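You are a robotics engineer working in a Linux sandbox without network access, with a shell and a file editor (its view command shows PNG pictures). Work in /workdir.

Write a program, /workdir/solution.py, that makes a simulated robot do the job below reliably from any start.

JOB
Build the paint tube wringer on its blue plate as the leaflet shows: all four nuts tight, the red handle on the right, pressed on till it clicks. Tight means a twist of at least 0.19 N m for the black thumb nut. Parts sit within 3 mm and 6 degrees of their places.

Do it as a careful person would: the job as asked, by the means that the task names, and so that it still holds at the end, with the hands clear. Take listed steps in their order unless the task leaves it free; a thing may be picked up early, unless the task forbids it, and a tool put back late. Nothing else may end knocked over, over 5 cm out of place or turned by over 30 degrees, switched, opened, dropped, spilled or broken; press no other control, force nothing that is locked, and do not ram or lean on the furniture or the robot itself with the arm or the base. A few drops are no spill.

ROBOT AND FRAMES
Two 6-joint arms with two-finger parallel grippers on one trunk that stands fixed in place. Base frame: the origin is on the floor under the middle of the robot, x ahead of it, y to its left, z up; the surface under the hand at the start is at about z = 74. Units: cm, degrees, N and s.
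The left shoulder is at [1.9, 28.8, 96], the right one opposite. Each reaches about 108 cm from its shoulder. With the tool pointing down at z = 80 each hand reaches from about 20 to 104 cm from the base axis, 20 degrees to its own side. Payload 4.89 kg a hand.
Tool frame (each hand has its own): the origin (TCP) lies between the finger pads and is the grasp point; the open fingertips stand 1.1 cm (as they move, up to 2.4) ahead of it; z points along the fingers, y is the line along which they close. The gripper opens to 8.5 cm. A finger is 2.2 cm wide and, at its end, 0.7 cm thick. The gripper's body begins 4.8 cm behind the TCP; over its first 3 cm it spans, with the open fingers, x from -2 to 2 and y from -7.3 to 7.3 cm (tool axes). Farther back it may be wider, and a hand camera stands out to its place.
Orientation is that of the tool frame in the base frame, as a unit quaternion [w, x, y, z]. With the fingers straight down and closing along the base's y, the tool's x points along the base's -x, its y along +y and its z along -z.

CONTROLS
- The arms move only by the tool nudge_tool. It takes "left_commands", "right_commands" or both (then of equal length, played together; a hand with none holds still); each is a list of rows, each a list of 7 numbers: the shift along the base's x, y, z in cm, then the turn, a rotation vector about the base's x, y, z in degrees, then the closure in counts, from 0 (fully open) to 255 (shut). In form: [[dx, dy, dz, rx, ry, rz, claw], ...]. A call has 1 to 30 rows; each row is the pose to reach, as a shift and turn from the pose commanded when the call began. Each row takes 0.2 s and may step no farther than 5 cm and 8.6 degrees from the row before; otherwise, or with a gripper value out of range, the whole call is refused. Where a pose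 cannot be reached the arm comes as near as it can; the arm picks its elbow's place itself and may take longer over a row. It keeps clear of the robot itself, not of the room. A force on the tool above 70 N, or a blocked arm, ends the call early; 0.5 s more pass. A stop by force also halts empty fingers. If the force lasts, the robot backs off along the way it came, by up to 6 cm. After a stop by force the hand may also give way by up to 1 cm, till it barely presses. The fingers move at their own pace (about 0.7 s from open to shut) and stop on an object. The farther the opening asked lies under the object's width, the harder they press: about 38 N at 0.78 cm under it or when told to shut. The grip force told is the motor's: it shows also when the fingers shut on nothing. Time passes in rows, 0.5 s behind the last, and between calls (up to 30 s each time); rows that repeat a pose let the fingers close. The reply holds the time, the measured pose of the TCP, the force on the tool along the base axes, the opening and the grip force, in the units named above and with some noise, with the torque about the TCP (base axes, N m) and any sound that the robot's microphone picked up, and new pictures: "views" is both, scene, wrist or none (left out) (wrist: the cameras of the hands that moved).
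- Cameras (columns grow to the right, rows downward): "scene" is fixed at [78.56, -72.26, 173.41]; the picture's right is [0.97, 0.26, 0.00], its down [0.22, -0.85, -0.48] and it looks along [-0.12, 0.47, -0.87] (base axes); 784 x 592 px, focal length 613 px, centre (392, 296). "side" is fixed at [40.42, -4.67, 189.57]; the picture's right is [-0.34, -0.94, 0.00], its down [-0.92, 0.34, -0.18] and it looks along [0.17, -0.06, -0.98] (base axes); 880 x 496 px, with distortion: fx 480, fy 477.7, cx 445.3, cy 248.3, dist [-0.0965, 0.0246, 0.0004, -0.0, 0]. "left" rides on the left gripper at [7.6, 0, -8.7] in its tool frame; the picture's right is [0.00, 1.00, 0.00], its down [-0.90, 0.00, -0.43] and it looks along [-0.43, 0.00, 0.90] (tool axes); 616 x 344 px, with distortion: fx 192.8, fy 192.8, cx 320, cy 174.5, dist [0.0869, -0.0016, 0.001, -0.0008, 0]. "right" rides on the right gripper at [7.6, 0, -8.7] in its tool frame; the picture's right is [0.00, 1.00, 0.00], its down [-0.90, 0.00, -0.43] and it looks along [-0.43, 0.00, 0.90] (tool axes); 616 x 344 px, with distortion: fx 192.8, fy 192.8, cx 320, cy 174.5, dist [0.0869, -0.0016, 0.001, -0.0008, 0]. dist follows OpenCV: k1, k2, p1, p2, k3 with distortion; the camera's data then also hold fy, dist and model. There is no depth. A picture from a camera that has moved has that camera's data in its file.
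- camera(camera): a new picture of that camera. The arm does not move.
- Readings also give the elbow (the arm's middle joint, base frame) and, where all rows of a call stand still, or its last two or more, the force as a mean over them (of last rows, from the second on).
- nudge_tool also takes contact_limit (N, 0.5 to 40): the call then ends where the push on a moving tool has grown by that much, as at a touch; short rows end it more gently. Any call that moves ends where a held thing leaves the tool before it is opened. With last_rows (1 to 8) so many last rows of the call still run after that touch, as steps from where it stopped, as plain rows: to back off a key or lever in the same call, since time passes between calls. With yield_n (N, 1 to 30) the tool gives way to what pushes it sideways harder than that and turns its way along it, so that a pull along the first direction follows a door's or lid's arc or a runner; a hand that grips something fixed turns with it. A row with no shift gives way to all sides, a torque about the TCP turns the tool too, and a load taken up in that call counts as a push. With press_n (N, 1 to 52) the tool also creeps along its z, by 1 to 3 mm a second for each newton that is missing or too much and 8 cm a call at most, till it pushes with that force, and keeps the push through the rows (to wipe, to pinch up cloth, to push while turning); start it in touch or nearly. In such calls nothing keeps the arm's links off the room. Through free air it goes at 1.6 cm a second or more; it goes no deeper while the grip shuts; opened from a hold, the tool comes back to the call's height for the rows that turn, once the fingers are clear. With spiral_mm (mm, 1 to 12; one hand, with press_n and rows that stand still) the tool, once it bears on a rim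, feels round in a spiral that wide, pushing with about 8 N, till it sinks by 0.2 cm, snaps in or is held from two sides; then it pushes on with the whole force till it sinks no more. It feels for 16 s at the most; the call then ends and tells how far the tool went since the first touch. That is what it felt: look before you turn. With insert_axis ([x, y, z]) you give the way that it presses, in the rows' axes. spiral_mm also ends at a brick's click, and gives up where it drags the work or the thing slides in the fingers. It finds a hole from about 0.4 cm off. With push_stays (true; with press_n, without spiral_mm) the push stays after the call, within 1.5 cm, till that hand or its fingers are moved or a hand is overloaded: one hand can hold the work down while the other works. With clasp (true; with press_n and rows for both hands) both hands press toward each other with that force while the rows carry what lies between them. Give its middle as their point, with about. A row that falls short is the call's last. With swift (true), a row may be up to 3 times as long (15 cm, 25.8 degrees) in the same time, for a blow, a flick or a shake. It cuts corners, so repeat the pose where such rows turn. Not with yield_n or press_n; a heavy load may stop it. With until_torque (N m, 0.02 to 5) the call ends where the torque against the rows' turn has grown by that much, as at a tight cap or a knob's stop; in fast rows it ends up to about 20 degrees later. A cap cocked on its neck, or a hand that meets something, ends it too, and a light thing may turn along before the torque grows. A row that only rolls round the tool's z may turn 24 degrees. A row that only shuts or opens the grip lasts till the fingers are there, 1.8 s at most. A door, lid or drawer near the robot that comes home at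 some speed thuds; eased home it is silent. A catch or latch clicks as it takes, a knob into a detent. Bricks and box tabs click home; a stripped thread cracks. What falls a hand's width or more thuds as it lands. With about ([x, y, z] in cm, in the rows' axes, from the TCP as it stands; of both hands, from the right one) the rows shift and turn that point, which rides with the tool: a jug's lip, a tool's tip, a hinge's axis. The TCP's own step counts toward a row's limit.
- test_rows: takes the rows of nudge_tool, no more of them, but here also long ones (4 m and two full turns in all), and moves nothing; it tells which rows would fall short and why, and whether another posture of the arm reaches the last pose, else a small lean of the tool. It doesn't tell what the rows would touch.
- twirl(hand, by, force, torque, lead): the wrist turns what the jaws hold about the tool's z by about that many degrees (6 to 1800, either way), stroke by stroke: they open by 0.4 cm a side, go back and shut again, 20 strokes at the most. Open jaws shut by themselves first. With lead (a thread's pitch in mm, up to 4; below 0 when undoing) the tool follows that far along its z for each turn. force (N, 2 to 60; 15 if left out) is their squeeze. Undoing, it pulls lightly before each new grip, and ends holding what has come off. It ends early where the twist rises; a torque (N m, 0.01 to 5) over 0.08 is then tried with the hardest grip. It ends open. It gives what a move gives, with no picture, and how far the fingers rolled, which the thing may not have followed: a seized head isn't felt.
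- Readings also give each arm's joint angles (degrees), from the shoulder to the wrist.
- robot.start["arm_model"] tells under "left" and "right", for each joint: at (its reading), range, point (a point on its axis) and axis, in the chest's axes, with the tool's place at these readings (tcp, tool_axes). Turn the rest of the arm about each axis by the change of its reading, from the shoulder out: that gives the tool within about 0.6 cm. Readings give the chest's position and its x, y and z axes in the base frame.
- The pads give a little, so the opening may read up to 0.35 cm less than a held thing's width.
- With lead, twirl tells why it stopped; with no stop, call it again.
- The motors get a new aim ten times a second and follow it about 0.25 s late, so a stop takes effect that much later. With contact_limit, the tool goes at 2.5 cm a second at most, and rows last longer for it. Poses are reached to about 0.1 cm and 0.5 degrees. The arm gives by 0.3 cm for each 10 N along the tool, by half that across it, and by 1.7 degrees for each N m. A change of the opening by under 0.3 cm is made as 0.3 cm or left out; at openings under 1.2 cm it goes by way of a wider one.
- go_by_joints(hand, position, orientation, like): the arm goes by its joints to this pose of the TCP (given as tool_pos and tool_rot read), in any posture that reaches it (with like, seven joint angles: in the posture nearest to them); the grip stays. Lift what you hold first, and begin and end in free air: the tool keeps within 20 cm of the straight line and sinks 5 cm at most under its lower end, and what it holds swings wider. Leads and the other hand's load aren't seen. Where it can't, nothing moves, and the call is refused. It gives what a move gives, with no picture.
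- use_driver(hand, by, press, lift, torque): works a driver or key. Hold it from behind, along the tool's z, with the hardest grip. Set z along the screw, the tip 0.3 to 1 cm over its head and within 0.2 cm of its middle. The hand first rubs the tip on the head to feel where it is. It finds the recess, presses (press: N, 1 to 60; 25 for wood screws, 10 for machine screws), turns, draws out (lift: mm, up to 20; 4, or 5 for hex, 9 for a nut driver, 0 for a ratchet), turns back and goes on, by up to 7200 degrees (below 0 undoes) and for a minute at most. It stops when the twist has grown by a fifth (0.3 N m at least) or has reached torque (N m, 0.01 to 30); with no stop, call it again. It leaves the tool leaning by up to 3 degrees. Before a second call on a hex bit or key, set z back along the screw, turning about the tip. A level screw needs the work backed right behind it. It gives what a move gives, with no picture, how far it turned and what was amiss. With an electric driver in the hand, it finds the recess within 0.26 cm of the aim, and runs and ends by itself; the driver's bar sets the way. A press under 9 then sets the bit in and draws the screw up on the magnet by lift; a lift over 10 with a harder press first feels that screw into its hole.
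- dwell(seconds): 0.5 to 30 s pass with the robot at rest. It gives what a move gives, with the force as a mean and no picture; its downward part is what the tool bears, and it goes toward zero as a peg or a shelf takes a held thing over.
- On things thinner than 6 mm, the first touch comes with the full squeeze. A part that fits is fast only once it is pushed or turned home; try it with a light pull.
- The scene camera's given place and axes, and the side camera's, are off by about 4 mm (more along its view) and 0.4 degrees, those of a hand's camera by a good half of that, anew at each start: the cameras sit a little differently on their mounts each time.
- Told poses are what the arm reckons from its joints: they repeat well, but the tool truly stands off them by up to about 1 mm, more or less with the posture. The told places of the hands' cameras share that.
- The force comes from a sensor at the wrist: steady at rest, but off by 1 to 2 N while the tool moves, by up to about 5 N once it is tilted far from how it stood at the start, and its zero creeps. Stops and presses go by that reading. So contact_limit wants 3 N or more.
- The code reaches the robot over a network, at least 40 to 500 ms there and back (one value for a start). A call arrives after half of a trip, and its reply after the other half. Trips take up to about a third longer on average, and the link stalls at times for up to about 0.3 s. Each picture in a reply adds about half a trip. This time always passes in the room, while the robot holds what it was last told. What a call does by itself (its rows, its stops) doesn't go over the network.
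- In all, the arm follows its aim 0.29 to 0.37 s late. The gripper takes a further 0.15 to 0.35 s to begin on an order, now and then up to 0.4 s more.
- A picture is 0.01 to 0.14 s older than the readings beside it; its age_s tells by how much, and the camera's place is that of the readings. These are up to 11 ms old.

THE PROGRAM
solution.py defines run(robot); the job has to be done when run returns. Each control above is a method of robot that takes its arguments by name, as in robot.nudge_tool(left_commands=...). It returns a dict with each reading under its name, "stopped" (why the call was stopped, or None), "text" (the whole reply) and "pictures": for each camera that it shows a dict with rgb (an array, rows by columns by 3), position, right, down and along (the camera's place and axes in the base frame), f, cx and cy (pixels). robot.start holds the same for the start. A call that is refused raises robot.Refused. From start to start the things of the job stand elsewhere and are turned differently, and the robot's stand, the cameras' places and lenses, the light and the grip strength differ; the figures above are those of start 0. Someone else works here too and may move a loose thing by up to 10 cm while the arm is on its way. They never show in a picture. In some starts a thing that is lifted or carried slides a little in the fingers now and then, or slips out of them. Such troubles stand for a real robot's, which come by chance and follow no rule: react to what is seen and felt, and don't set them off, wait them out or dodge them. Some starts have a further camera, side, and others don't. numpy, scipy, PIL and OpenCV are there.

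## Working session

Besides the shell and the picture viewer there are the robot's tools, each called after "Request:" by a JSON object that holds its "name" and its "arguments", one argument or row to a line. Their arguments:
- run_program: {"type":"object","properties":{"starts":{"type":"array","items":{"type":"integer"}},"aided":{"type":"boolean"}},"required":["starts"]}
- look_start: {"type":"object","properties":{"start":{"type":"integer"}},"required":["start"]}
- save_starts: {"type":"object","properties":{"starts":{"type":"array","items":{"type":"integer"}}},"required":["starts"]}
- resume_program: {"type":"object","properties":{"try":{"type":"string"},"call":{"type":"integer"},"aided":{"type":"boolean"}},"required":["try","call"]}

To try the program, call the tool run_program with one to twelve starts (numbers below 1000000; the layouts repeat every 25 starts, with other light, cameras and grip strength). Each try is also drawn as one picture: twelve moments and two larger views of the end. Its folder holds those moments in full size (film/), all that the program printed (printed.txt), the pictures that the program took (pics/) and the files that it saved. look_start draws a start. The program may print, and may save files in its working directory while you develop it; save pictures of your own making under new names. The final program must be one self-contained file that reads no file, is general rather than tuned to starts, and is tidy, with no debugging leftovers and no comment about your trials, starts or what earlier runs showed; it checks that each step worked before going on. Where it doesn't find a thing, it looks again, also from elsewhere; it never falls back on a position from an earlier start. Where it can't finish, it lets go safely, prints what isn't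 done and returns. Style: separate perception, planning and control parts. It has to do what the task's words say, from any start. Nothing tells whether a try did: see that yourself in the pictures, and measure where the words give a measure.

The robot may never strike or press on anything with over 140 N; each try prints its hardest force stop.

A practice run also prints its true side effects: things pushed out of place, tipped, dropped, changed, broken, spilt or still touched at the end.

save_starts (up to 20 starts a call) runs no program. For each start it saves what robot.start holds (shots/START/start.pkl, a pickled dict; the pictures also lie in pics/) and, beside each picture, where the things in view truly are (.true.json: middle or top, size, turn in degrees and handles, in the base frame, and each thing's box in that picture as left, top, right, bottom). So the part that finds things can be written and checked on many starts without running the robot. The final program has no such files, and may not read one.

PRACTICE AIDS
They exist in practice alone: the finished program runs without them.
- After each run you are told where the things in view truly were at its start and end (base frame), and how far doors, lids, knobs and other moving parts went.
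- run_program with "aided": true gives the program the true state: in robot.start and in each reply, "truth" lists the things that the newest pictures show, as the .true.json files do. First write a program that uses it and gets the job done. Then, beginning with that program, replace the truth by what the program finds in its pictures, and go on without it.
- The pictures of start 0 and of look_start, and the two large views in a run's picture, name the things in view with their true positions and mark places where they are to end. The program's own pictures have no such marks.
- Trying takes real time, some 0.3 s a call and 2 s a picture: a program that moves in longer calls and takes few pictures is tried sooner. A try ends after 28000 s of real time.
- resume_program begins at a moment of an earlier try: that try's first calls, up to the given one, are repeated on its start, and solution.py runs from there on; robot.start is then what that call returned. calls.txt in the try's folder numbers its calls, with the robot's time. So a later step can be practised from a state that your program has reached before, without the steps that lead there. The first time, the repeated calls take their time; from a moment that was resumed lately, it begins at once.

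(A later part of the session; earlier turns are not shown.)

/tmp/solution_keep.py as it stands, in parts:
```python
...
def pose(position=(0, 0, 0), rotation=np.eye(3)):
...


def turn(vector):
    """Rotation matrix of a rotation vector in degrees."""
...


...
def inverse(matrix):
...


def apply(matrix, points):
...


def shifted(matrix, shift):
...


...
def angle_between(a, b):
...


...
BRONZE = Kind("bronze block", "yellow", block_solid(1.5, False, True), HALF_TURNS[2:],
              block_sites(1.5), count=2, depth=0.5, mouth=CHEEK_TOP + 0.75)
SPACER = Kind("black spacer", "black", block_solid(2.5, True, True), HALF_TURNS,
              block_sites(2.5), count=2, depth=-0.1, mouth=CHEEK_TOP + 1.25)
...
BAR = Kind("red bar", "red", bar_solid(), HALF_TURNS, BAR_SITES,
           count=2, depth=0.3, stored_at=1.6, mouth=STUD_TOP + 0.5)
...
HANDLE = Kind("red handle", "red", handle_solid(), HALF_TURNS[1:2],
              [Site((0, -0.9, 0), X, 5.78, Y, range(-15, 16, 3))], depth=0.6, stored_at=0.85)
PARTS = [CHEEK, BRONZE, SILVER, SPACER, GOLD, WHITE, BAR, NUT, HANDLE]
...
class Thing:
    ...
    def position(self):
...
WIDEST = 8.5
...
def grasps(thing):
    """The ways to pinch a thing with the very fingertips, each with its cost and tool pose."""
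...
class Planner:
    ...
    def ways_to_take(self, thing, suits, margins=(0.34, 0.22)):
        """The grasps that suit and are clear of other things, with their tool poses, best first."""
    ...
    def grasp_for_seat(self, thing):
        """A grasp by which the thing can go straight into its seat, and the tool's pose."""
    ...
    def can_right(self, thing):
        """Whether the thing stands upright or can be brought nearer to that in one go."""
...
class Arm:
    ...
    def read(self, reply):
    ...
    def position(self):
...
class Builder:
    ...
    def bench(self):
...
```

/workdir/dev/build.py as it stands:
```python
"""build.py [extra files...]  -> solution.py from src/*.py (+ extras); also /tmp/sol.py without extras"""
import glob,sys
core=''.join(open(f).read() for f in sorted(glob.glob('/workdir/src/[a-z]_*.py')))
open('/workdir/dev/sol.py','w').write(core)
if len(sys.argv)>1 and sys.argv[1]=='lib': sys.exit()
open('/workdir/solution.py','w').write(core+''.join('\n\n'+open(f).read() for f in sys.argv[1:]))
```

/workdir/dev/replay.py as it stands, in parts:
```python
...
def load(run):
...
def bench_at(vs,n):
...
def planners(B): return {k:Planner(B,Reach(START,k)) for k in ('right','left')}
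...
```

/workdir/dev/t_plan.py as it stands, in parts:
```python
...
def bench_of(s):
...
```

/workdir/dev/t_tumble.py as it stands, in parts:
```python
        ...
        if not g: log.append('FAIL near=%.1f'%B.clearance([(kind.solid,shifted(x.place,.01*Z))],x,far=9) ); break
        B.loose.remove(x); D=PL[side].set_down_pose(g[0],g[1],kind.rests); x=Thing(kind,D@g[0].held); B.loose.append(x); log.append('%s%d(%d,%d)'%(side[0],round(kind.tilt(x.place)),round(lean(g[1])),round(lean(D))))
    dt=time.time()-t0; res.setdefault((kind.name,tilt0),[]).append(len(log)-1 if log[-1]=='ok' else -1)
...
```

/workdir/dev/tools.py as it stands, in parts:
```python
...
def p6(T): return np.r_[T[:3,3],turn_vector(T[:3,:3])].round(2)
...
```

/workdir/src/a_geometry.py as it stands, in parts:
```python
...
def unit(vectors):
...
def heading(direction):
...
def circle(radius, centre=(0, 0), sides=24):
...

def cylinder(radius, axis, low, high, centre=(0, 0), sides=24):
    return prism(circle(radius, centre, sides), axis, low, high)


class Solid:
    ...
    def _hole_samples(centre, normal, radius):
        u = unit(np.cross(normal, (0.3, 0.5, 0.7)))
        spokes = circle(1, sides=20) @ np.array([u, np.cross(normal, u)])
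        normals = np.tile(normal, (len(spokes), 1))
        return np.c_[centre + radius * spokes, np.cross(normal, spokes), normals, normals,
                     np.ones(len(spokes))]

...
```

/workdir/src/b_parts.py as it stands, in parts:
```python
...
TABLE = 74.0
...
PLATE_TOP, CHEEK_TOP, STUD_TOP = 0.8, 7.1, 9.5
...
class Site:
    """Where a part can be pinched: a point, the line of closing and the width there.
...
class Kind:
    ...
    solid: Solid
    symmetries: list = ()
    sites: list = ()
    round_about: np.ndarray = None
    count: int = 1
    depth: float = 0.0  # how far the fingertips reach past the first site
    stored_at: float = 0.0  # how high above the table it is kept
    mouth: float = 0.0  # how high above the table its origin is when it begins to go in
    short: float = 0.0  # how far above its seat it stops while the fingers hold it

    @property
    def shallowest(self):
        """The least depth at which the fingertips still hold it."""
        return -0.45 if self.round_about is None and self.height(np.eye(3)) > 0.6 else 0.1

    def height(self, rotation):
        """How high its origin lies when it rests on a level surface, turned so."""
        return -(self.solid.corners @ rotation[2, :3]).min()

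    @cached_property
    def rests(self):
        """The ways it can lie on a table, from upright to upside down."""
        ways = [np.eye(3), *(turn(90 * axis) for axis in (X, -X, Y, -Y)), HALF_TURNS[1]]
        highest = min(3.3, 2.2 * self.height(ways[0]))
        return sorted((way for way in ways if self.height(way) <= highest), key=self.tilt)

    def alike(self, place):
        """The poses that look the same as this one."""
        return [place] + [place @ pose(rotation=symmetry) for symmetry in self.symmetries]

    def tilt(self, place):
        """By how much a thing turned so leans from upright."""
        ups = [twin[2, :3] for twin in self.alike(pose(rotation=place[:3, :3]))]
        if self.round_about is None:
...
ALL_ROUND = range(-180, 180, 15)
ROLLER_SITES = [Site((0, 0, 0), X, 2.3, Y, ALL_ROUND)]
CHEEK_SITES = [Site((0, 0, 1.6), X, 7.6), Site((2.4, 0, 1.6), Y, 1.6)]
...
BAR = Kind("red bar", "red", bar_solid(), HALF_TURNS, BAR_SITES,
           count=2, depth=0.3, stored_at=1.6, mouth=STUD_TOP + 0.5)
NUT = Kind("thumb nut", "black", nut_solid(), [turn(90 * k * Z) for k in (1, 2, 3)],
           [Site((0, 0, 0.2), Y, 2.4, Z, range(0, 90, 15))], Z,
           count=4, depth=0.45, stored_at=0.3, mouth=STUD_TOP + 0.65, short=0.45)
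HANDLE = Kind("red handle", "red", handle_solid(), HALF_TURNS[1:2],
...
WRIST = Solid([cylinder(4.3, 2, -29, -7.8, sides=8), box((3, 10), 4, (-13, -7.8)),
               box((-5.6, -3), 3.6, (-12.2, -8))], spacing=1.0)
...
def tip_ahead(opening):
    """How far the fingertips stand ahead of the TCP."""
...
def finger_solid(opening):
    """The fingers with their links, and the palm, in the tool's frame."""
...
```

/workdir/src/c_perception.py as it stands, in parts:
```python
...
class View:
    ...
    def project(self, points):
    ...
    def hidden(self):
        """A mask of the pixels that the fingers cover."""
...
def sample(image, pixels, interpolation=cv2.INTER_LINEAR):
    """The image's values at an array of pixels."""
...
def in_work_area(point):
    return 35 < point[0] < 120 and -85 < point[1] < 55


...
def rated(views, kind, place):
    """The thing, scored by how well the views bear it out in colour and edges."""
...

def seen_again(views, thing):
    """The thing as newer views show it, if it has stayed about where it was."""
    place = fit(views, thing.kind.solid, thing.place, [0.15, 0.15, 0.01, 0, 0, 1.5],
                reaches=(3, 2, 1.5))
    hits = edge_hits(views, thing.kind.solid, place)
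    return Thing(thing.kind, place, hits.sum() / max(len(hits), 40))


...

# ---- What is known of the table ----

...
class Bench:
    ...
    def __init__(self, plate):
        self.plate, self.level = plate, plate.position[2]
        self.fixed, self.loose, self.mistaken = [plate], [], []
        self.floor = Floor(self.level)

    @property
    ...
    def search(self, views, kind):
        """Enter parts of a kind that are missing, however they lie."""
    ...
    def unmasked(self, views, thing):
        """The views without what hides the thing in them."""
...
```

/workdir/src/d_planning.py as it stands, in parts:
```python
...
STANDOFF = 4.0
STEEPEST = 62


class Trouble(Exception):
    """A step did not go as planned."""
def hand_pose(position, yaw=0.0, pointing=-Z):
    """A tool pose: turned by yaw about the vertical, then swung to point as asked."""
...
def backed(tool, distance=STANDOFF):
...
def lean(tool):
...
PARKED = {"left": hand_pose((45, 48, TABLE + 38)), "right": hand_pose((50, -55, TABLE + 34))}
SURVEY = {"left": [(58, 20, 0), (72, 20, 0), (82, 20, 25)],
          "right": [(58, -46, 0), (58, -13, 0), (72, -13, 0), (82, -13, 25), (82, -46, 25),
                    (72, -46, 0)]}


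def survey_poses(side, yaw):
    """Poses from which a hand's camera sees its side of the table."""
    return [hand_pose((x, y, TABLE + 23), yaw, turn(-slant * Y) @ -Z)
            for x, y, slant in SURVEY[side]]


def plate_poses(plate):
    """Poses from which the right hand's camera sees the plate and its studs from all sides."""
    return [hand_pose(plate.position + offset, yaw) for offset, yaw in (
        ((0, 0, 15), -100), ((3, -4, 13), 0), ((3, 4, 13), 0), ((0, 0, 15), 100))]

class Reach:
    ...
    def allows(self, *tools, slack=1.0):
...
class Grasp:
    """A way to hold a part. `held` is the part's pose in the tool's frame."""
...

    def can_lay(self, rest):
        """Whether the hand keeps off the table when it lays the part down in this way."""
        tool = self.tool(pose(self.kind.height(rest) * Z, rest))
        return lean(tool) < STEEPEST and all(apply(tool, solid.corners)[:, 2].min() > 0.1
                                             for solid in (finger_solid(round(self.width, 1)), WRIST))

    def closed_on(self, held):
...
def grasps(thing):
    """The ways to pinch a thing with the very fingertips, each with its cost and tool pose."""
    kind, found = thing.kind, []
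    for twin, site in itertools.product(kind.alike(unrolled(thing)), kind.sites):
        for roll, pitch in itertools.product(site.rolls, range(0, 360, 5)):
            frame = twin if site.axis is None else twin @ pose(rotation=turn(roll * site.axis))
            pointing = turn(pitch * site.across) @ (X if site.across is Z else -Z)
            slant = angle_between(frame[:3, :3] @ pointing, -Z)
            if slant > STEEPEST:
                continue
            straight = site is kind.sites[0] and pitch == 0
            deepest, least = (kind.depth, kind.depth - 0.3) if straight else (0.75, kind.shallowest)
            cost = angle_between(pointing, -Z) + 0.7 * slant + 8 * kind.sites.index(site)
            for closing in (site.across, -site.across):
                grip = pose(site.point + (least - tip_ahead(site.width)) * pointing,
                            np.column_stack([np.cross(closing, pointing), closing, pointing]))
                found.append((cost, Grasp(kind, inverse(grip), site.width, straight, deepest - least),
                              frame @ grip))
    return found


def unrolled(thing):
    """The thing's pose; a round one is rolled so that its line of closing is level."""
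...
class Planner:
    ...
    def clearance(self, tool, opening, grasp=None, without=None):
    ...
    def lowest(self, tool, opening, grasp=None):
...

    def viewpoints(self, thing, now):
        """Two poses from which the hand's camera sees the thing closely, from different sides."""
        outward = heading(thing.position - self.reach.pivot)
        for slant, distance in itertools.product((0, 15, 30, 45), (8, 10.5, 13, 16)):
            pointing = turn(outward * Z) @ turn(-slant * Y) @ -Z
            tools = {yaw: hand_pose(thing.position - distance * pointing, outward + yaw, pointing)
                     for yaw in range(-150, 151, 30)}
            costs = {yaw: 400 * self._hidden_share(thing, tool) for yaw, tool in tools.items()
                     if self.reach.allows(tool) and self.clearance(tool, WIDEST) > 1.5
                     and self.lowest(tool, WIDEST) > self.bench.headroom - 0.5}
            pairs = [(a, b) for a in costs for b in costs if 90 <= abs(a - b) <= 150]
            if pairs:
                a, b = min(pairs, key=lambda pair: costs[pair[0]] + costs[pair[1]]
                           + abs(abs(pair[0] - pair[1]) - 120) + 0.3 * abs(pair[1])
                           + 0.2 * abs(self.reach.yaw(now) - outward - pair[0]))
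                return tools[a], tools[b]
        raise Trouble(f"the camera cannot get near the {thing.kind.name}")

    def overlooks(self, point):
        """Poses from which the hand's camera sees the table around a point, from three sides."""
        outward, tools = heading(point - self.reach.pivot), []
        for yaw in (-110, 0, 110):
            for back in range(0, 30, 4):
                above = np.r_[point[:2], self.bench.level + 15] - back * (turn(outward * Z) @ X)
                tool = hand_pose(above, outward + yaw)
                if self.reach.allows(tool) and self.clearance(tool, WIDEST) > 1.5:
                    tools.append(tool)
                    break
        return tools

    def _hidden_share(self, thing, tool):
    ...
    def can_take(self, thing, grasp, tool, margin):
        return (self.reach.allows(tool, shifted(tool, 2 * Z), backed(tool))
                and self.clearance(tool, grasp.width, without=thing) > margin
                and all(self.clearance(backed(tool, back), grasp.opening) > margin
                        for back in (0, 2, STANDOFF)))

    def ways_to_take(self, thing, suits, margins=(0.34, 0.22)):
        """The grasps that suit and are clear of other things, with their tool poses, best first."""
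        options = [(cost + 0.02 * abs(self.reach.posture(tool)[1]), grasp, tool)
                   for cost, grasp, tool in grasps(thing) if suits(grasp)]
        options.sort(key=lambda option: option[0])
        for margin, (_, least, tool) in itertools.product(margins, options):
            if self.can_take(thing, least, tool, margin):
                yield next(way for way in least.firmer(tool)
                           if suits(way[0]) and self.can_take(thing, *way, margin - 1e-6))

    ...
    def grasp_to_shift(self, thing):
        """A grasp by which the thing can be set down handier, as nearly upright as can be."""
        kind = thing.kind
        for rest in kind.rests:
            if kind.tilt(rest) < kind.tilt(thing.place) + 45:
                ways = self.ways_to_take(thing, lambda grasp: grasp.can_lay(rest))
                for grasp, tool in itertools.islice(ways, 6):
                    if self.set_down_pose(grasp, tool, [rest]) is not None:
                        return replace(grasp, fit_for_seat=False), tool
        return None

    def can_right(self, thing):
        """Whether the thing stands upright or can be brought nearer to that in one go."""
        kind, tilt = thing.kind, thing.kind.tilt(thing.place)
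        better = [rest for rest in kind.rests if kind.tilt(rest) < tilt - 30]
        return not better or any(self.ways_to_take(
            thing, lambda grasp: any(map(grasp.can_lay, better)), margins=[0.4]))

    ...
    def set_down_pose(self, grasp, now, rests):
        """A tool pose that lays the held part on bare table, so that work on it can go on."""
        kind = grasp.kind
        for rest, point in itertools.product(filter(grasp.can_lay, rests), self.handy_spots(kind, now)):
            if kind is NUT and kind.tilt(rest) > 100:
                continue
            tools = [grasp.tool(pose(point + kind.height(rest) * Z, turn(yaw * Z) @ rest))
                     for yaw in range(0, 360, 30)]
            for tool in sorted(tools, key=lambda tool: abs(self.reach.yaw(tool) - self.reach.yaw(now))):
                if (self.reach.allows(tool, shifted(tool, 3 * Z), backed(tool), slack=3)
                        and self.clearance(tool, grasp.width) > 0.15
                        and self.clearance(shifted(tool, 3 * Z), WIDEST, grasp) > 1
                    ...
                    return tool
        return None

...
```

```bash
cd /workdir && python - <<'E'
def sub(f, old, new, n=1):
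    s=open(f).read(); assert s.count(old)>=1, old; assert n!=1 or s.count(old)==1, old
    open(f,'w').write(s.replace(old,new))
P='src/d_planning.py'; B='src/b_parts.py'; C='src/c_perception.py'
sub(P,'''SURVEY = {"left": [(58, 20, 0), (72, 20, 0), (82, 20, 25)],
          "right": [(58, -46, 0), (58, -13, 0), (72, -13, 0), (82, -13, 25), (82, -46, 25),
                    (72, -46, 0)]}


def survey_poses(side, yaw):
    """Poses from which a hand's camera sees its side of the table."""
    return [hand_pose((x, y, TABLE + 23), yaw, turn(-slant * Y) @ -Z)
            for x, y, slant in SURVEY[side]]
''','''

def survey_poses(side, yaw):
    """Poses from which a hand's camera sees its side of the table, lane by lane."""
    lane, poses = [(49, 0), (60, 0), (72, 0), (82, 25)], []
    for y in (20,) if side == "left" else (-13, -46):
        poses += [hand_pose((x, y, TABLE + 23), yaw, turn(-slant * Y) @ -Z) for x, slant in lane]
        lane.reverse()
    return poses
''')
sub(P,'''    def can_lay(self, rest):
        """Whether the hand keeps off the table when it lays the part down in this way."""
        tool = self.tool(pose(self.kind.height(rest) * Z, rest))
        return lean(tool) < STEEPEST and all(apply(tool, solid.corners)[:, 2].min() > 0.1
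                                             for solid in (finger_solid(round(self.width, 1)), WRIST))
''','''    def laying(self, rest):
        """The tool's pose that lays the part at the origin in this way; None if it can't."""
        tool = self.tool(pose(self.kind.height(rest) * Z, rest))
        if lean(tool) > STEEPEST:
            return None
        lacking = max(0, 0.1 - apply(tool, finger_solid(round(self.width, 1)).corners)[:, 2].min())
        tool = shifted(tool, lacking * Z)
        clear = lacking <= self.kind.hop and apply(tool, WRIST.corners)[:, 2].min() > 0.3
        return tool if clear else None

    def can_lay(self, rest):
        return self.laying(rest) is not None
''')
sub(P,'''            straight = site is kind.sites[0] and pitch == 0
            deepest, least = (kind.depth, kind.depth - 0.3) if straight else (0.75, kind.shallowest)
            cost = angle_between(pointing, -Z) + 0.7 * slant + 8 * kind.sites.index(site)
            for closing in (site.across, -site.across):
                grip = pose(site.point + (least - tip_ahead(site.width)) * pointing,
                            np.column_stack([np.cross(closing, pointing), closing, pointing]))
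                found.append((cost, Grasp(kind, inverse(grip), site.width, straight, deepest - least),
                              frame @ grip))
''','''            cost = angle_between(pointing, -Z) + 0.7 * slant + 8 * kind.sites.index(site)
            for closing, aside in itertools.product((site.across, -site.across), (0, -0.8, 0.8)):
                straight = site is kind.sites[0] and pitch == aside == 0
                most, least = (kind.depth, kind.depth - 0.3) if straight else (0.75, kind.shallowest)
                axes = np.column_stack([np.cross(closing, pointing), closing, pointing])
                least = max(least, 0.2) if aside else least
                grip = pose(site.point + axes @ (aside, 0, least - tip_ahead(site.width)), axes)
                grasp = Grasp(kind, inverse(grip), site.width, straight, most - least)
                found.append((cost + 60 * abs(aside), grasp, frame @ grip))
''')
sub(P,'''        return (self.reach.allows(tool, shifted(tool, 2 * Z), backed(tool))
                and self.clearance(tool, grasp.width, without=thing) > margin
''','''        return (self.lowest(tool, grasp.width) > self.bench.level + margin - 0.15
                and self.reach.allows(tool, shifted(tool, 2 * Z), backed(tool))
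                and not any(np.linalg.norm(tool - other) < 1 for other in self.bench.blocked)
                and self.clearance(tool, grasp.width, without=thing) > margin
''')
sub(P,'''        for rest in kind.rests:
            if kind.tilt(rest) < kind.tilt(thing.place) + 45:''','''        for rest in kind.lays:
            if kind.tilt(rest) < kind.tilt(thing.place) + 45:''')
sub(P,'''        better = [rest for rest in kind.rests if kind.tilt(rest) < tilt - 30]
        return not better or''','''        better = [rest for rest in kind.lays if kind.tilt(rest) < tilt - 30]
        return tilt < 80 or''')
sub(P,'''            if kind is NUT and kind.tilt(rest) > 100:
                continue
            tools = [grasp.tool(pose(point + kind.height(rest) * Z, turn(yaw * Z) @ rest))
                     for yaw in range(0, 360, 30)]
''','''            tools = [pose(point, turn(yaw * Z)) @ grasp.laying(rest) for yaw in range(0, 360, 30)]
''')
sub(B,'''    short: float = 0.0  # how far above its seat it stops while the fingers hold it
''','''    short: float = 0.0  # how far above its seat it stops while the fingers hold it
    leans: tuple = ()  # tilts at which it can be laid down, so that it stays or rights itself
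    hop: float = 0.0  # how far above the table it may be let go
''')
sub(B,'''    def alike(self, place):''','''    @cached_property
    def lays(self):
        """The ways it can be put on a table, the best first."""
        leaning = [turn(tilt * axis) for tilt in self.leans for axis in (X, -X, Y, -Y)]
        return sorted(self.rests + leaning, key=self.tilt)

    def alike(self, place):''')
sub(B,'''count=4, depth=0.45, stored_at=0.3, mouth=STUD_TOP + 0.65, short=0.45)''','''count=4, depth=0.45, stored_at=0.3, mouth=STUD_TOP + 0.65, short=0.45,
           leans=(45, 65, 70), hop=0.7)''')
sub(C,'''        self.fixed, self.loose, self.mistaken = [plate], [], []
''','''        self.fixed, self.loose, self.mistaken = [plate], [], []
        self.blocked = []  # tool poses on the way to which the hand met something
''')
sub(C,"return 35 < point[0] < 120","return 33 < point[0] < 120")
sub('dev/t_tumble.py',"kind.rests); x=","kind.lays); x=")
E
python dev/build.py lib; export OMP_NUM_THREADS=1; (timeout 500 python -u dev/t_tumble.py 1 24 nut > /tmp/o1 2>&1 &) ; timeout 500 python -u dev/t_tumble.py 2 60 > /tmp/o2 2>&1; sleep 20; cat /tmp/o1 /tmp/o2
```

```text
thumb nut 180 [  71.98  -32.05   74.65 -112.64  140.4     0.  ] ['r90(60,30)', 'r0(60,30)', 'ok'] t6.3
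thumb nut 180 [ 82.9  -31.54  74.65  93.17 154.01  -0.  ] ['r90(60,30)', 'r0(60,30)', 'ok'] t6.5
thumb nut 180 [ 68.13 -20.49  74.65  91.01 155.3   -0.  ] ['r90(60,30)', 'r0(60,30)', 'ok'] t6.3
thumb nut 180 [ 73.73 -27.43  74.65  20.05 178.88  -0.  ] ['r90(60,30)', 'r0(60,30)', 'ok'] t6.2
('thumb nut', 0) {0: 2}
('thumb nut', 90) {2: 3, 1: 15}
('thumb nut', 180) {2: 4}
thumb nut 90 [  84.24  -42.62   75.16   22.78 -114.98 -114.98] ['FAIL near=0.2'] t16.0
silver roller 0 [ 72.56 -25.55  75.15   0.     0.    91.42] ['FAIL near=0.2'] t9.5
thumb nut 180 [  74.16  -37.89   74.65 -175.65   39.35    0.  ] ['r90(60,30)', 'r0(60,30)', 'ok'] t6.3
thumb nut 180 [ 76.29 -30.86  74.65 177.7   28.7   -0.  ] ['r90(55,35)', 'r0(60,30)', 'ok'] t6.3
thumb nut 180 [ 57.21 -49.87  74.65 171.97  53.16  -0.  ] ['r90(60,30)', 'r0(35,55)', 'ok'] t6.3
red bar 90 [  75.27  -31.24   74.8   -17.47 -118.25  118.25] ['FAIL near=0.2'] t240.9
thumb nut 180 [ 63.82 -43.1   74.65  56.54 170.89  -0.  ] ['r90(60,30)', 'r0(35,55)', 'ok'] t6.4
```

```bash
cd /workdir; cat /tmp/o1 /tmp/o2; pgrep -fa t_tumble; sed -n '/^class Grasp/,/^def unrolled/p' src/d_planning.py
```

```text
thumb nut 180 [  71.98  -32.05   74.65 -112.64  140.4     0.  ] ['r90(60,30)', 'r0(60,30)', 'ok'] t6.3
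thumb nut 180 [ 82.9  -31.54  74.65  93.17 154.01  -0.  ] ['r90(60,30)', 'r0(60,30)', 'ok'] t6.5
thumb nut 180 [ 68.13 -20.49  74.65  91.01 155.3   -0.  ] ['r90(60,30)', 'r0(60,30)', 'ok'] t6.3
thumb nut 180 [ 73.73 -27.43  74.65  20.05 178.88  -0.  ] ['r90(60,30)', 'r0(60,30)', 'ok'] t6.2
('thumb nut', 0) {0: 2}
('thumb nut', 90) {2: 3, 1: 15}
('thumb nut', 180) {2: 4}
thumb nut 90 [  84.24  -42.62   75.16   22.78 -114.98 -114.98] ['FAIL near=0.2'] t16.0
silver roller 0 [ 72.56 -25.55  75.15   0.     0.    91.42] ['FAIL near=0.2'] t9.5
thumb nut 180 [  74.16  -37.89   74.65 -175.65   39.35    0.  ] ['r90(60,30)', 'r0(60,30)', 'ok'] t6.3
thumb nut 180 [ 76.29 -30.86  74.65 177.7   28.7   -0.  ] ['r90(55,35)', 'r0(60,30)', 'ok'] t6.3
thumb nut 180 [ 57.21 -49.87  74.65 171.97  53.16  -0.  ] ['r90(60,30)', 'r0(35,55)', 'ok'] t6.3
red bar 90 [  75.27  -31.24   74.8   -17.47 -118.25  118.25] ['FAIL near=0.2'] t240.9
thumb nut 180 [ 63.82 -43.1   74.65  56.54 170.89  -0.  ] ['r90(60,30)', 'r0(35,55)', 'ok'] t6.4
class Grasp:
    """A way to hold a part. `held` is the part's pose in the tool's frame."""

    kind: Kind
    held: np.ndarray
    width: float
    fit_for_seat: bool
    spare: float  # how much farther the fingers may reach over the part
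    gap: float = 0.7  # how much wider than the part they come

    @property
    def opening(self):
        return round(min(self.width + self.gap, WIDEST), 1)

    def tool(self, place):
        return place @ inverse(self.held)

    def firmer(self, tool):
        """Deeper and wider forms of the grasp with their tool poses, down to the grasp itself."""
        for deeper, gap in itertools.product(np.linspace(self.spare, 0, 1 + round(self.spare / 0.15)),
                                             (1.2, self.gap)):
            yield (replace(self, held=shifted(self.held, -deeper * Z), gap=gap),
                   backed(tool, -deeper))

    def laying(self, rest):
        """The tool's pose that lays the part at the origin in this way; None if it can't."""
        tool = self.tool(pose(self.kind.height(rest) * Z, rest))
        if lean(tool) > STEEPEST:
            return None
        lacking = max(0, 0.1 - apply(tool, finger_solid(round(self.width, 1)).corners)[:, 2].min())
        tool = shifted(tool, lacking * Z)
        clear = lacking <= self.kind.hop and apply(tool, WRIST.corners)[:, 2].min() > 0.3
        return tool if clear else None

    def can_lay(self, rest):
        return self.laying(rest) is not None

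    def closed_on(self, held):
        """The grasp that results when the fingers square up a part that lies so between them."""
        x, _, z = held[:3, 3] - self.held[:3, 3]
        pitch = turn_vector(held[:3, :3] @ self.held[:3, :3].T)[1]
        return replace(self, held=nudged(self.held, np.array([x, 0, z, 0, pitch, 0])))


def grasps(thing):
    """The ways to pinch a thing with the very fingertips, each with its cost and tool pose."""
    kind, found = thing.kind, []
    for twin, site in itertools.product(kind.alike(unrolled(thing)), kind.sites):
        for roll, pitch in itertools.product(site.rolls, range(0, 360, 5)):
            frame = twin if site.axis is None else twin @ pose(rotation=turn(roll * site.axis))
            pointing = turn(pitch * site.across) @ (X if site.across is Z else -Z)
            slant = angle_between(frame[:3, :3] @ pointing, -Z)
            if slant > STEEPEST:
                continue
            cost = angle_between(pointing, -Z) + 0.7 * slant + 8 * kind.sites.index(site)
            for closing, aside in itertools.product((site.across, -site.across), (0, -0.8, 0.8)):
                straight = site is kind.sites[0] and pitch == aside == 0
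                most, least = (kind.depth, kind.depth - 0.3) if straight else (0.75, kind.shallowest)
                axes = np.column_stack([np.cross(closing, pointing), closing, pointing])
                least = max(least, 0.2) if aside else least
                grip = pose(site.point + axes @ (aside, 0, least - tip_ahead(site.width)), axes)
                grasp = Grasp(kind, inverse(grip), site.width, straight, most - least)
                found.append((cost + 60 * abs(aside), grasp, frame @ grip))
    return found


def unrolled(thing):
```

```bash
cd /workdir; cat > /tmp/t8.py <<'E'
import sys; sys.path.insert(0,'/workdir/dev')
from replay import *
from t_plan import bench_of
for s in (28,47,30,48):
    B,_=bench_of(s); PL=planners(B); P=PL['right']
    x=Thing(BAR,pose([75.27,-31.24,74.8],turn([-17.47,-118.25,118.25])))
    c=B.clearance([(BAR.solid,shifted(x.place,.2*Z))])
    print(s,c,[(t.kind.name,t.position.round(0)) for t in B.fixed])
    if not .25<c<.5: continue
    B.loose=[t for t in B.loose if t.kind in(NUT,HANDLE)]+[x]
    t=time.time(); g=grasps(x); print(len(g),time.time()-t)
    w=list(itertools.islice(P.ways_to_take(x,lambda g:True),5)); print([(p6(a.held),a.width,lean(b)) for a,b in w],time.time()-t)
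    for g,T in w[:1]:
        print([ (BAR.tilt(r),g.can_lay(r)) for r in BAR.lays])
    x2=Thing(BAR,pose([55,0,74.8],turn([-17.47,-118.25,118.25]))); t=time.time(); print(P.can_right(x2),time.time()-t)
E
OMP_NUM_THREADS=1 timeout 500 python -u /tmp/t8.py
```

```text
28 0.3504005314989712 [('plate', array([ 82., -19.,  74.])), ('board', array([ 77., -45.,  74.])), ('cradle', array([ 91., -43.,  74.]))]
1200 0.06596040725708008
[(array([  0.  ,   0.  ,   1.29, -87.26, -87.26,  55.59]), 7.6, np.float64(24.999542764090595)), (array([  0.  ,   0.  ,   1.29,  87.26, -87.26, -55.59]), 7.6, np.float64(24.999542764090595)), (array([-0.  ,  0.  ,  1.29, 87.26, 87.26, 55.59]), 7.6, np.float64(25.000457595327507)), (array([ -0.  ,   0.  ,   1.29, -87.26,  87.26, -55.59]), 7.6, np.float64(25.00045759532752)), (array([  0.  ,   0.  ,   1.29,  87.26, -87.26, -55.59]), 7.6, np.float64(25.000457595327507))] 0.36406612396240234
[(np.float64(0.00011459665254114654), False), (np.float64(0.00011459665254114654), False), (np.float64(90.0), True), (np.float64(90.0), False)]
False 0.14392399787902832
47 -0.45687985893009486 [('plate', array([ 78., -14.,  74.])), ('board', array([ 72., -38.,  74.])), ('cradle', array([ 86., -32.,  74.]))]
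30 0.3474430956292537 [('plate', array([ 78., -14.,  74.])), ('board', array([ 65., -42.,  74.])), ('cradle', array([ 86., -36.,  74.]))]
1200 0.06810641288757324
[(array([  0.  ,   0.  ,   1.29, -87.26, -87.26,  55.59]), 7.6, np.float64(24.999542764090595)), (array([  0.  ,   0.  ,   1.29,  87.26, -87.26, -55.59]), 7.6, np.float64(24.999542764090595)), (array([-0.  ,  0.  ,  1.29, 87.26, 87.26, 55.59]), 7.6, np.float64(25.000457595327507)), (array([ -0.  ,   0.  ,   1.29, -87.26,  87.26, -55.59]), 7.6, np.float64(25.00045759532752)), (array([  0.  ,   0.  ,   1.29,  87.26, -87.26, -55.59]), 7.6, np.float64(25.000457595327507))] 0.26582980155944824
[(np.float64(0.00011459665254114654), False), (np.float64(0.00011459665254114654), False), (np.float64(90.0), True), (np.float64(90.0), False)]
False 0.13288378715515137
48 0.3527425038679667 [('plate', array([ 82., -19.,  74.])), ('board', array([ 79., -50.,  74.])), ('cradle', array([ 93., -43.,  74.]))]
1200 0.053849220275878906
[(array([  0.  ,   0.  ,   1.29, -87.26, -87.26,  55.59]), 7.6, np.float64(24.999542764090595)), (array([  0.  ,   0.  ,   1.29,  87.26, -87.26, -55.59]), 7.6, np.float64(24.999542764090595)), (array([-0.  ,  0.  ,  1.29, 87.26, 87.26, 55.59]), 7.6, np.float64(25.000457595327507)), (array([ -0.  ,   0.  ,   1.29, -87.26,  87.26, -55.59]), 7.6, np.float64(25.00045759532752)), (array([  0.  ,   0.  ,   1.29,  87.26, -87.26, -55.59]), 7.6, np.float64(25.000457595327507))] 0.22684073448181152
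[(np.float64(0.00011459665254114654), False), (np.float64(0.00011459665254114654), False), (np.float64(90.0), True), (np.float64(90.0), False)]
False 0.13475465774536133
```

```bash
cd /workdir && python - <<'E'
s=open('src/b_parts.py').read()
s=s.replace("count=2, depth=0.3, stored_at=1.6, mouth=STUD_TOP + 0.5)","count=2, depth=0.3, stored_at=1.6, mouth=STUD_TOP + 0.5, hop=0.7)")
s=s.replace("leans=(45, 65, 70), hop=0.7","leans=(45,), hop=0.7")
open('src/b_parts.py','w').write(s)
E
python dev/build.py lib; export OMP_NUM_THREADS=1; (timeout 400 python -u dev/t_tumble.py 3 80 > /tmp/o1 2>&1 &) ; timeout 400 python -u dev/t_tumble.py 2 80 > /tmp/o2 2>&1; sleep 30; cat /tmp/o1 /tmp/o2 | grep -v "nut 180 .*ok"
```

```text
silver roller 0 [ 81.3  -35.2   75.15   0.     0.    77.18] ['FAIL near=-0.7'] t6.9
silver roller 0 [ 90.47 -24.45  75.15   0.     0.     7.56] ['FAIL near=0.2'] t8.6
red handle 0 [  87.38  -33.52   74.9  -116.06  137.59    0.  ] ['FAIL near=0.2'] t5.0
thumb nut 90 [ 79.27 -37.66  75.16  56.87  76.36 -56.87] ['FAIL near=0.2'] t7.5
gold roller 0 [ 84.91 -24.92  75.15 -94.19  48.98  94.19] ['FAIL near=-0.8'] t4.8
('black spacer', 90) {1: 10}
('bronze block', 0) {0: 1}
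('bronze block', 90) {2: 7, 1: 3}
('bronze block', 180) {3: 1, 2: 1}
('cheek', 0) {0: 3}
('cheek', 90) {1: 6}
('cheek', 180) {2: 1}
('gold roller', 0) {0: 4, -1: 1}
('red bar', 0) {1: 3, 0: 2}
('red bar', 90) {1: 4}
('red handle', 0) {0: 2, -1: 1, 1: 1}
('silver roller', 0) {-1: 2, 0: 2}
('thumb nut', 0) {0: 6}
('thumb nut', 90) {1: 7, -1: 1}
('thumb nut', 180) {2: 5}
('white block', 0) {1: 1}
('white block', 90) {1: 3, 2: 1}
('white block', 180) {2: 1}
thumb nut 90 [  84.24  -42.62   75.16   22.78 -114.98 -114.98] ['FAIL near=0.2'] t8.5
silver roller 0 [ 72.56 -25.55  75.15   0.     0.    91.42] ['FAIL near=0.2'] t9.5
silver roller 0 [  85.35  -25.12   75.15 -180.      0.82    0.  ] ['FAIL near=-0.8'] t10.0
gold roller 0 [ 91.   -24.13  75.15   9.64 179.74  -0.  ] ['FAIL near=-0.7'] t3.0
('black spacer', 0) {0: 5, 1: 1}
('black spacer', 90) {1: 4, 2: 1}
('bronze block', 0) {0: 2}
('bronze block', 90) {1: 4, 2: 2}
('bronze block', 180) {2: 2}
('cheek', 0) {0: 3}
('cheek', 90) {2: 2, 1: 1}
('cheek', 180) {3: 1}
('gold roller', 0) {0: 4, -1: 1}
('red bar', 0) {0: 4, 1: 1}
('red bar', 90) {1: 2}
('red handle', 0) {1: 2, 0: 5}
('silver roller', 0) {-1: 2, 0: 6}
('thumb nut', 0) {0: 3}
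('thumb nut', 90) {-1: 1, 2: 2, 1: 7}
('thumb nut', 180) {2: 6}
('white block', 90) {1: 2, 2: 3}
('white block', 180) {2: 1}
```

```bash
cd /workdir && python - <<'E'
def sub(f, old, new):
    s=open(f).read(); assert s.count(old)==1, old
    open(f,'w').write(s.replace(old,new))
P='src/d_planning.py'; B='src/b_parts.py'
sub(B,"ROLLER_SITES = [Site((0, 0, 0), X, 2.3, Y, ALL_ROUND)]","ROLLER_SITES = [Site((0, along, 0), X, 2.3, Y, ALL_ROUND) for along in (0, -2.6, 2.6)]")
sub(P,'''        for rest in kind.lays:
            if kind.tilt(rest) < kind.tilt(thing.place) + 45:
                ways = self.ways_to_take(thing, lambda grasp: grasp.can_lay(rest))
''','''        for margins, rest in itertools.product((MARGINS, [TIGHTEST]), kind.lays):
            if kind.tilt(rest) < kind.tilt(thing.place) + 40:
                ways = self.ways_to_take(thing, lambda grasp: grasp.can_lay(rest), margins)
''')
sub(P,"def ways_to_take(self, thing, suits, margins=(0.34, 0.22)):","def ways_to_take(self, thing, suits, margins=MARGINS):")
sub(P,"STEEPEST = 62\n","STEEPEST = 62\nMARGINS, TIGHTEST = (0.34, 0.22), 0.08\n")
E
python dev/build.py lib; export OMP_NUM_THREADS=1; (timeout 400 python -u dev/t_tumble.py 3 25 roller > /tmp/o1 2>&1 &) ; timeout 400 python -u dev/t_tumble.py 2 50 nut > /tmp/o2 2>&1; sleep 5; cat /tmp/o1 /tmp/o2 | grep -v "nut 180 .*ok"
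```

```text
silver roller 0 [ 80.35 -25.5   75.15   0.     0.   -10.22] ['FAIL near=-0.8'] t49.2
thumb nut 0 [ 57.14 -42.17  74.65   0.     0.   148.29] ['r0(0,0)', 'ok'] t7.4
thumb nut 90 [  79.71  -32.36   75.16   10.82 -121.97 -121.97] ['r45(5,40)', 'ok'] t8.0
('thumb nut', 0) {0: 11, 1: 1}
('thumb nut', 90) {1: 30, 2: 4}
('thumb nut', 180) {2: 4}
```

```bash
cd /workdir && sleep 120; cat /tmp/o1; cat > /tmp/t8.py <<'E'
import sys; sys.path.insert(0,'/workdir/dev')
from replay import *
from t_plan import bench_of
B,_=bench_of(28); P=planners(B)['right']
for k in PARTS:
    x=[t for t in B.loose if t.kind is k][0]
    t=time.time(); g=grasps(x); t1=time.time(); P.grasp_for_seat(x); print(k.name,len(g),len(k.lays),'%.2f %.2f'%(t1-t,time.time()-t1))
E
OMP_NUM_THREADS=1 timeout 500 python -u /tmp/t8.py
```

```text
silver roller 0 [ 80.35 -25.5   75.15   0.     0.   -10.22] ['FAIL near=-0.8'] t49.2
silver roller 0 [ 83.84 -24.78  75.15 124.55  -5.79 124.55] ['FAIL near=-1.0'] t35.6
silver roller 0 [ 81.46 -22.47  75.15  22.07  88.02 -22.07] ['FAIL near=-1.0'] t51.7
silver roller 0 [ 76.54 -30.92  75.15  88.74 156.6   -0.  ] ['FAIL near=-0.8'] t33.1
('gold roller', 0) {1: 2, 0: 7}
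('silver roller', 0) {0: 10, -1: 4, 1: 2}
cheek 600 4 0.03 0.15
bronze block 600 6 0.03 0.45
silver roller 12600 4 0.68 1.08
black spacer 1200 6 0.08 0.10
gold roller 6300 4 0.37 0.36
white block 600 6 0.04 0.03
red bar 1200 4 0.06 0.07
thumb nut 3600 10 0.16 0.19
red handle 3300 2 0.17 0.29
```

```bash
cd /workdir && python - <<'E'
def sub(f, old, new):
    s=open(f).read(); assert s.count(old)==1, old
    open(f,'w').write(s.replace(old,new))
C='src/c_perception.py'; P='src/d_planning.py'
sub(C,'''def seen_again(views, thing):''','''def lacks_hole(views, thing):
    """Whether no dark hole shows where one faces the camera, as in a lid that looks like a nut."""
    darkness = []
    for view, (centre, normal, radius) in itertools.product(views, thing.kind.solid.holes):
        middle, facing = apply(thing.place, centre), thing.place[:3, :3] @ normal
        if unit(view.eye - middle) @ facing > 0.6:
            points = np.vstack([middle, middle + 1.8 * radius * spokes_round(facing)])
            inside, *around = sample(view.smooth, view.project(points)).mean(1) + 6
            darkness.append(np.log(np.median(around) / inside))
    return max(darkness, default=1) < 0.25


def seen_again(views, thing):''')
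sub('src/a_geometry.py','''        u = unit(np.cross(normal, (0.3, 0.5, 0.7)))
        spokes = circle(1, sides=20) @ np.array([u, np.cross(normal, u)])
''','''        spokes = spokes_round(normal)
''')
sub('src/a_geometry.py','''def cylinder(''','''def spokes_round(axis):
    """Unit vectors all round an axis."""
    first = unit(np.cross(axis, (0.3, 0.5, 0.7)))
    return circle(1, sides=20) @ np.array([first, np.cross(axis, first)])


def cylinder(''')
sub(C,'''# ---- What is known of the table ----''','''def slide(view, before, now):
    """How far a held part has slid along the fingers, judged across the line of sight."""
    sight = unit(now[:3, 3] - apply(inverse(view.tool), view.eye))
    across = unit(Z - sight[2] * sight)
    return (now[:3, 3] - before[:3, 3]) @ across / across[2]


# ---- What is known of the table ----''')
s=open(P).read()
old=s[s.index("    def viewpoints(self"):s.index("    def overlooks(")]
sub(P,old,'''    def rings(self, thing):
        """Sets of poses from which the hand's camera sees the thing, the closest set first.

        Each maps a yaw to the pose and to the share of the thing that is hidden from there.
        """
        outward = heading(thing.position - self.reach.pivot)
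        for slant, distance in itertools.product((0, 15, 30, 45), (8, 10.5, 13, 16)):
            pointing = turn(outward * Z) @ turn(-slant * Y) @ -Z
            tools = {yaw: hand_pose(thing.position - distance * pointing, outward + yaw, pointing)
                     for yaw in range(-150, 151, 30)}
            yield {yaw: (tool, self._hidden_share(thing, tool)) for yaw, tool in tools.items()
                   if self.reach.allows(tool) and self.clearance(tool, WIDEST) > 1.5
                   and self.lowest(tool, WIDEST) > self.bench.headroom - 0.5}

    def viewpoints(self, thing, now):
        """Two poses that show the thing from different sides."""
        yaw_now = self.reach.yaw(now) - heading(thing.position - self.reach.pivot)
        for ring in self.rings(thing):
            costs = {(a, b): 400 * (ring[a][1] + ring[b][1]) + abs(abs(a - b) - 120)
                     + 0.2 * abs(yaw_now - a) + 0.3 * abs(b)
                     for a in ring for b in ring if 90 <= abs(a - b) <= 150}
            if costs:
                return [ring[yaw][0] for yaw in min(costs, key=costs.get)]
        raise Trouble(f"the camera cannot get near the {thing.kind.name}")

    def clearest_views(self, thing):
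        """The few poses from which least of the thing is hidden."""
        options = [option for ring in itertools.islice(self.rings(thing), 4)
                   for option in ring.values()]
        return [tool for tool, _ in sorted(options, key=lambda option: option[1])[:5]]

''')
E
python dev/build.py lib; cat > /tmp/t9.py <<'E'
import sys; sys.path.insert(0,'/workdir/dev')
from replay import *
import re
def dark(views,thing):
    d=[]
    for view,(centre,normal,radius) in itertools.product(views,thing.kind.solid.holes):
        middle, facing = apply(thing.place, centre), thing.place[:3, :3] @ normal
        if unit(view.eye - middle) @ facing > 0.6:
            points = np.vstack([middle, middle + 1.8 * radius * spokes_round(facing)])
            inside, *around = sample(view.smooth, view.project(points)).mean(1) + 6
            d.append(round(float(np.log(np.median(around) / inside)),2))
    return d
for run in (51,53,54,55,56,57,58,59,61,62,63):
    vs=load(f'009_start{run}'); L=open(f'/workdir/runs/009_start{run}/trace.txt').read().split('\n'); out=[]
    for i,l in enumerate(L):
        if '= locate thumb' in l:
            n=int(L[i-1].split()[0][1:]); p=np.array(re.search(r'\[(.*?)\]',l)[1].split(),float)
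            out.append(dark([v for v in vs if v.n<=n][-2:],Thing(NUT,pose(p[:3],turn(p[3:])))))
    print(run,out)
    if run in(51,54,62):
      for v in vs:
        if 'confirm' in v.tag and 'look_from' not in v.tag:
            B=bench_at(vs,v.n); t=B.fixed[-1]
            if t.kind in (BRONZE,SPACER):
                P=planners(B)['right']; print('   ',t.kind.name,[(round(P.reach.yaw(T)),round(T[2,3]),round(P._hidden_share(t,T),2)) for T in P.clearest_views(t)], 'used',[(round(P.reach.yaw(u.tool)),round(u.tool[2,3]),round(P._hidden_share(t,u.tool),2),round(rated(B.unmasked([u],t),t.kind,t.place).score,2)) for u in vs if v.n<=u.n<v.n+7 and 'confirm' in u.tag])
E
OMP_NUM_THREADS=1 timeout 500 python -u /tmp/t9.py 2>&1 | sed 's/np.float64//g'
```

```text
51 [[1.43, 1.57], [2.12, 1.48], [1.88, 1.21], [2.06, 1.3]]
    bronze block [(-90, 87, (0.27)), (90, 87, (0.27)), (-90, 89, (0.27)), (90, 89, (0.27)), (-90, 92, (0.27))] used [(0, 85, (1.0), 0.0), (-61, 84, (0.34), (0.67)), (59, 84, (0.39), (0.62))]
    bronze block [(-98, 87, (0.27)), (82, 87, (0.27)), (-98, 89, (0.27)), (82, 89, (0.27)), (-98, 92, (0.27))] used [(0, 85, (0.95), 0.0), (-68, 85, (0.32), (0.67)), (52, 84, (0.41), (0.63))]
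    black spacer [(0, 91, (0.43)), (0, 94, (0.43)), (-60, 91, (0.45)), (120, 91, (0.45)), (180, 91, (0.45))] used [(0, 85, (0.7), 0.0), (-61, 86, (0.5), (0.48)), (60, 87, (0.5), (0.65))]
    black spacer [(-128, 86, (0.48)), (-98, 86, (0.48)), (82, 86, (0.48)), (-128, 89, (0.48)), (-98, 89, (0.48))] used [(0, 85, (0.7), 0.0), (-68, 86, (0.5), (0.63)), (52, 87, (0.53), (0.36))]
53 [[1.27, 1.15], [2.07, 1.63], [1.28, 1.49], [1.54]]
54 [[1.67, 1.42], [1.89, 1.54], [1.55, 1.41], [1.83, 1.17]]
    bronze block [(80, 87, (0.25)), (80, 89, (0.25)), (80, 92, (0.25)), (-100, 87, (0.27)), (-100, 89, (0.27))] used [(0, 84, (1.0), 0.0), (-70, 84, (0.32), (0.72)), (50, 84, (0.41), 0.0)]
    bronze block [(-77, 87, (0.25)), (-77, 89, (0.25)), (-77, 92, (0.25)), (103, 87, (0.27)), (103, 89, (0.27))] used [(0, 85, (1.0), 0.0), (-47, 84, (0.43), 0.0), (42, 84, (0.45), 0.0)]
    black spacer [(-100, 86, (0.47)), (-100, 89, (0.47)), (-100, 91, (0.47)), (110, 91, (0.47)), (-100, 94, (0.47))] used [(0, 84, (0.7), 0.0), (-70, 86, (0.5), (0.61)), (50, 86, (0.53), (0.47))]
    black spacer [(-107, 86, (0.47)), (103, 86, (0.47)), (-107, 89, (0.47)), (103, 89, (0.47)), (-107, 91, (0.47))] used [(0, 84, (0.7), 0.0), (-77, 86, (0.48), (0.65)), (43, 86, (0.53), 0.0)]
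55 [[2.05, 1.25], [2.23, 1.38], [2.13, 1.38], [1.39]]
56 [[1.21, 1.34], [2.1, 1.36], [1.44, 1.26], [1.98, 1.27]]
57 [[1.54, 1.44], [1.68, 1.48], [2.02, 1.14], [1.58, 1.47], [1.44, 1.45], [1.49, 1.39], [1.52, 1.42], [1.34, 1.33], [1.5, 1.59]]
58 [[1.45, 1.17], [2.07, 1.23], [1.96, 1.71], [-0.09, -0.25], [-0.1, -0.22], [-0.35, -0.43], [-0.32, -0.16], [-0.2, -0.16], [-0.16, -0.16], [-0.08, -0.16], [-0.17, -0.15]]
59 [[1.35, 1.63], [2.05, 1.64], [1.97, 1.35], [1.91, 1.45]]
61 [[1.09, 1.22], [1.46, 1.48], [2.12, 1.39], [1.89, 1.23]]
62 [[1.35, 1.52], [1.6, 1.14], [1.67, 1.21], [1.95, 1.35]]
    bronze block [(78, 87, (0.25)), (78, 89, (0.25)), (78, 92, (0.25)), (-102, 87, (0.27)), (-102, 89, (0.27))] used [(0, 84, (1.0), 0.0), (-42, 84, (0.45), 0.0), (47, 84, (0.45), 0.0)]
    bronze block [(-80, 87, (0.25)), (-80, 89, (0.25)), (-80, 92, (0.25)), (100, 87, (0.27)), (100, 89, (0.27))] used [(0, 85, (1.0), 0.0), (-50, 84, (0.41), (0.56)), (70, 84, (0.34), (0.66))]
    black spacer [(-102, 86, (0.47)), (108, 86, (0.47)), (-102, 89, (0.47)), (108, 89, (0.47)), (-102, 91, (0.47))] used [(0, 84, (0.7), 0.0), (-73, 86, (0.48), (0.48)), (48, 86, (0.53), (0.47))]
    black spacer [(100, 86, (0.47)), (100, 89, (0.47)), (-110, 91, (0.47)), (100, 91, (0.47)), (-110, 94, (0.47))] used [(0, 84, (0.7), 0.0), (-80, 86, (0.48), (0.62)), (40, 86, (0.57), 0.0)]
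63 [[1.16, 1.47], [2.12, 1.73], [2.13, 1.54], [1.98, 1.31]]
```

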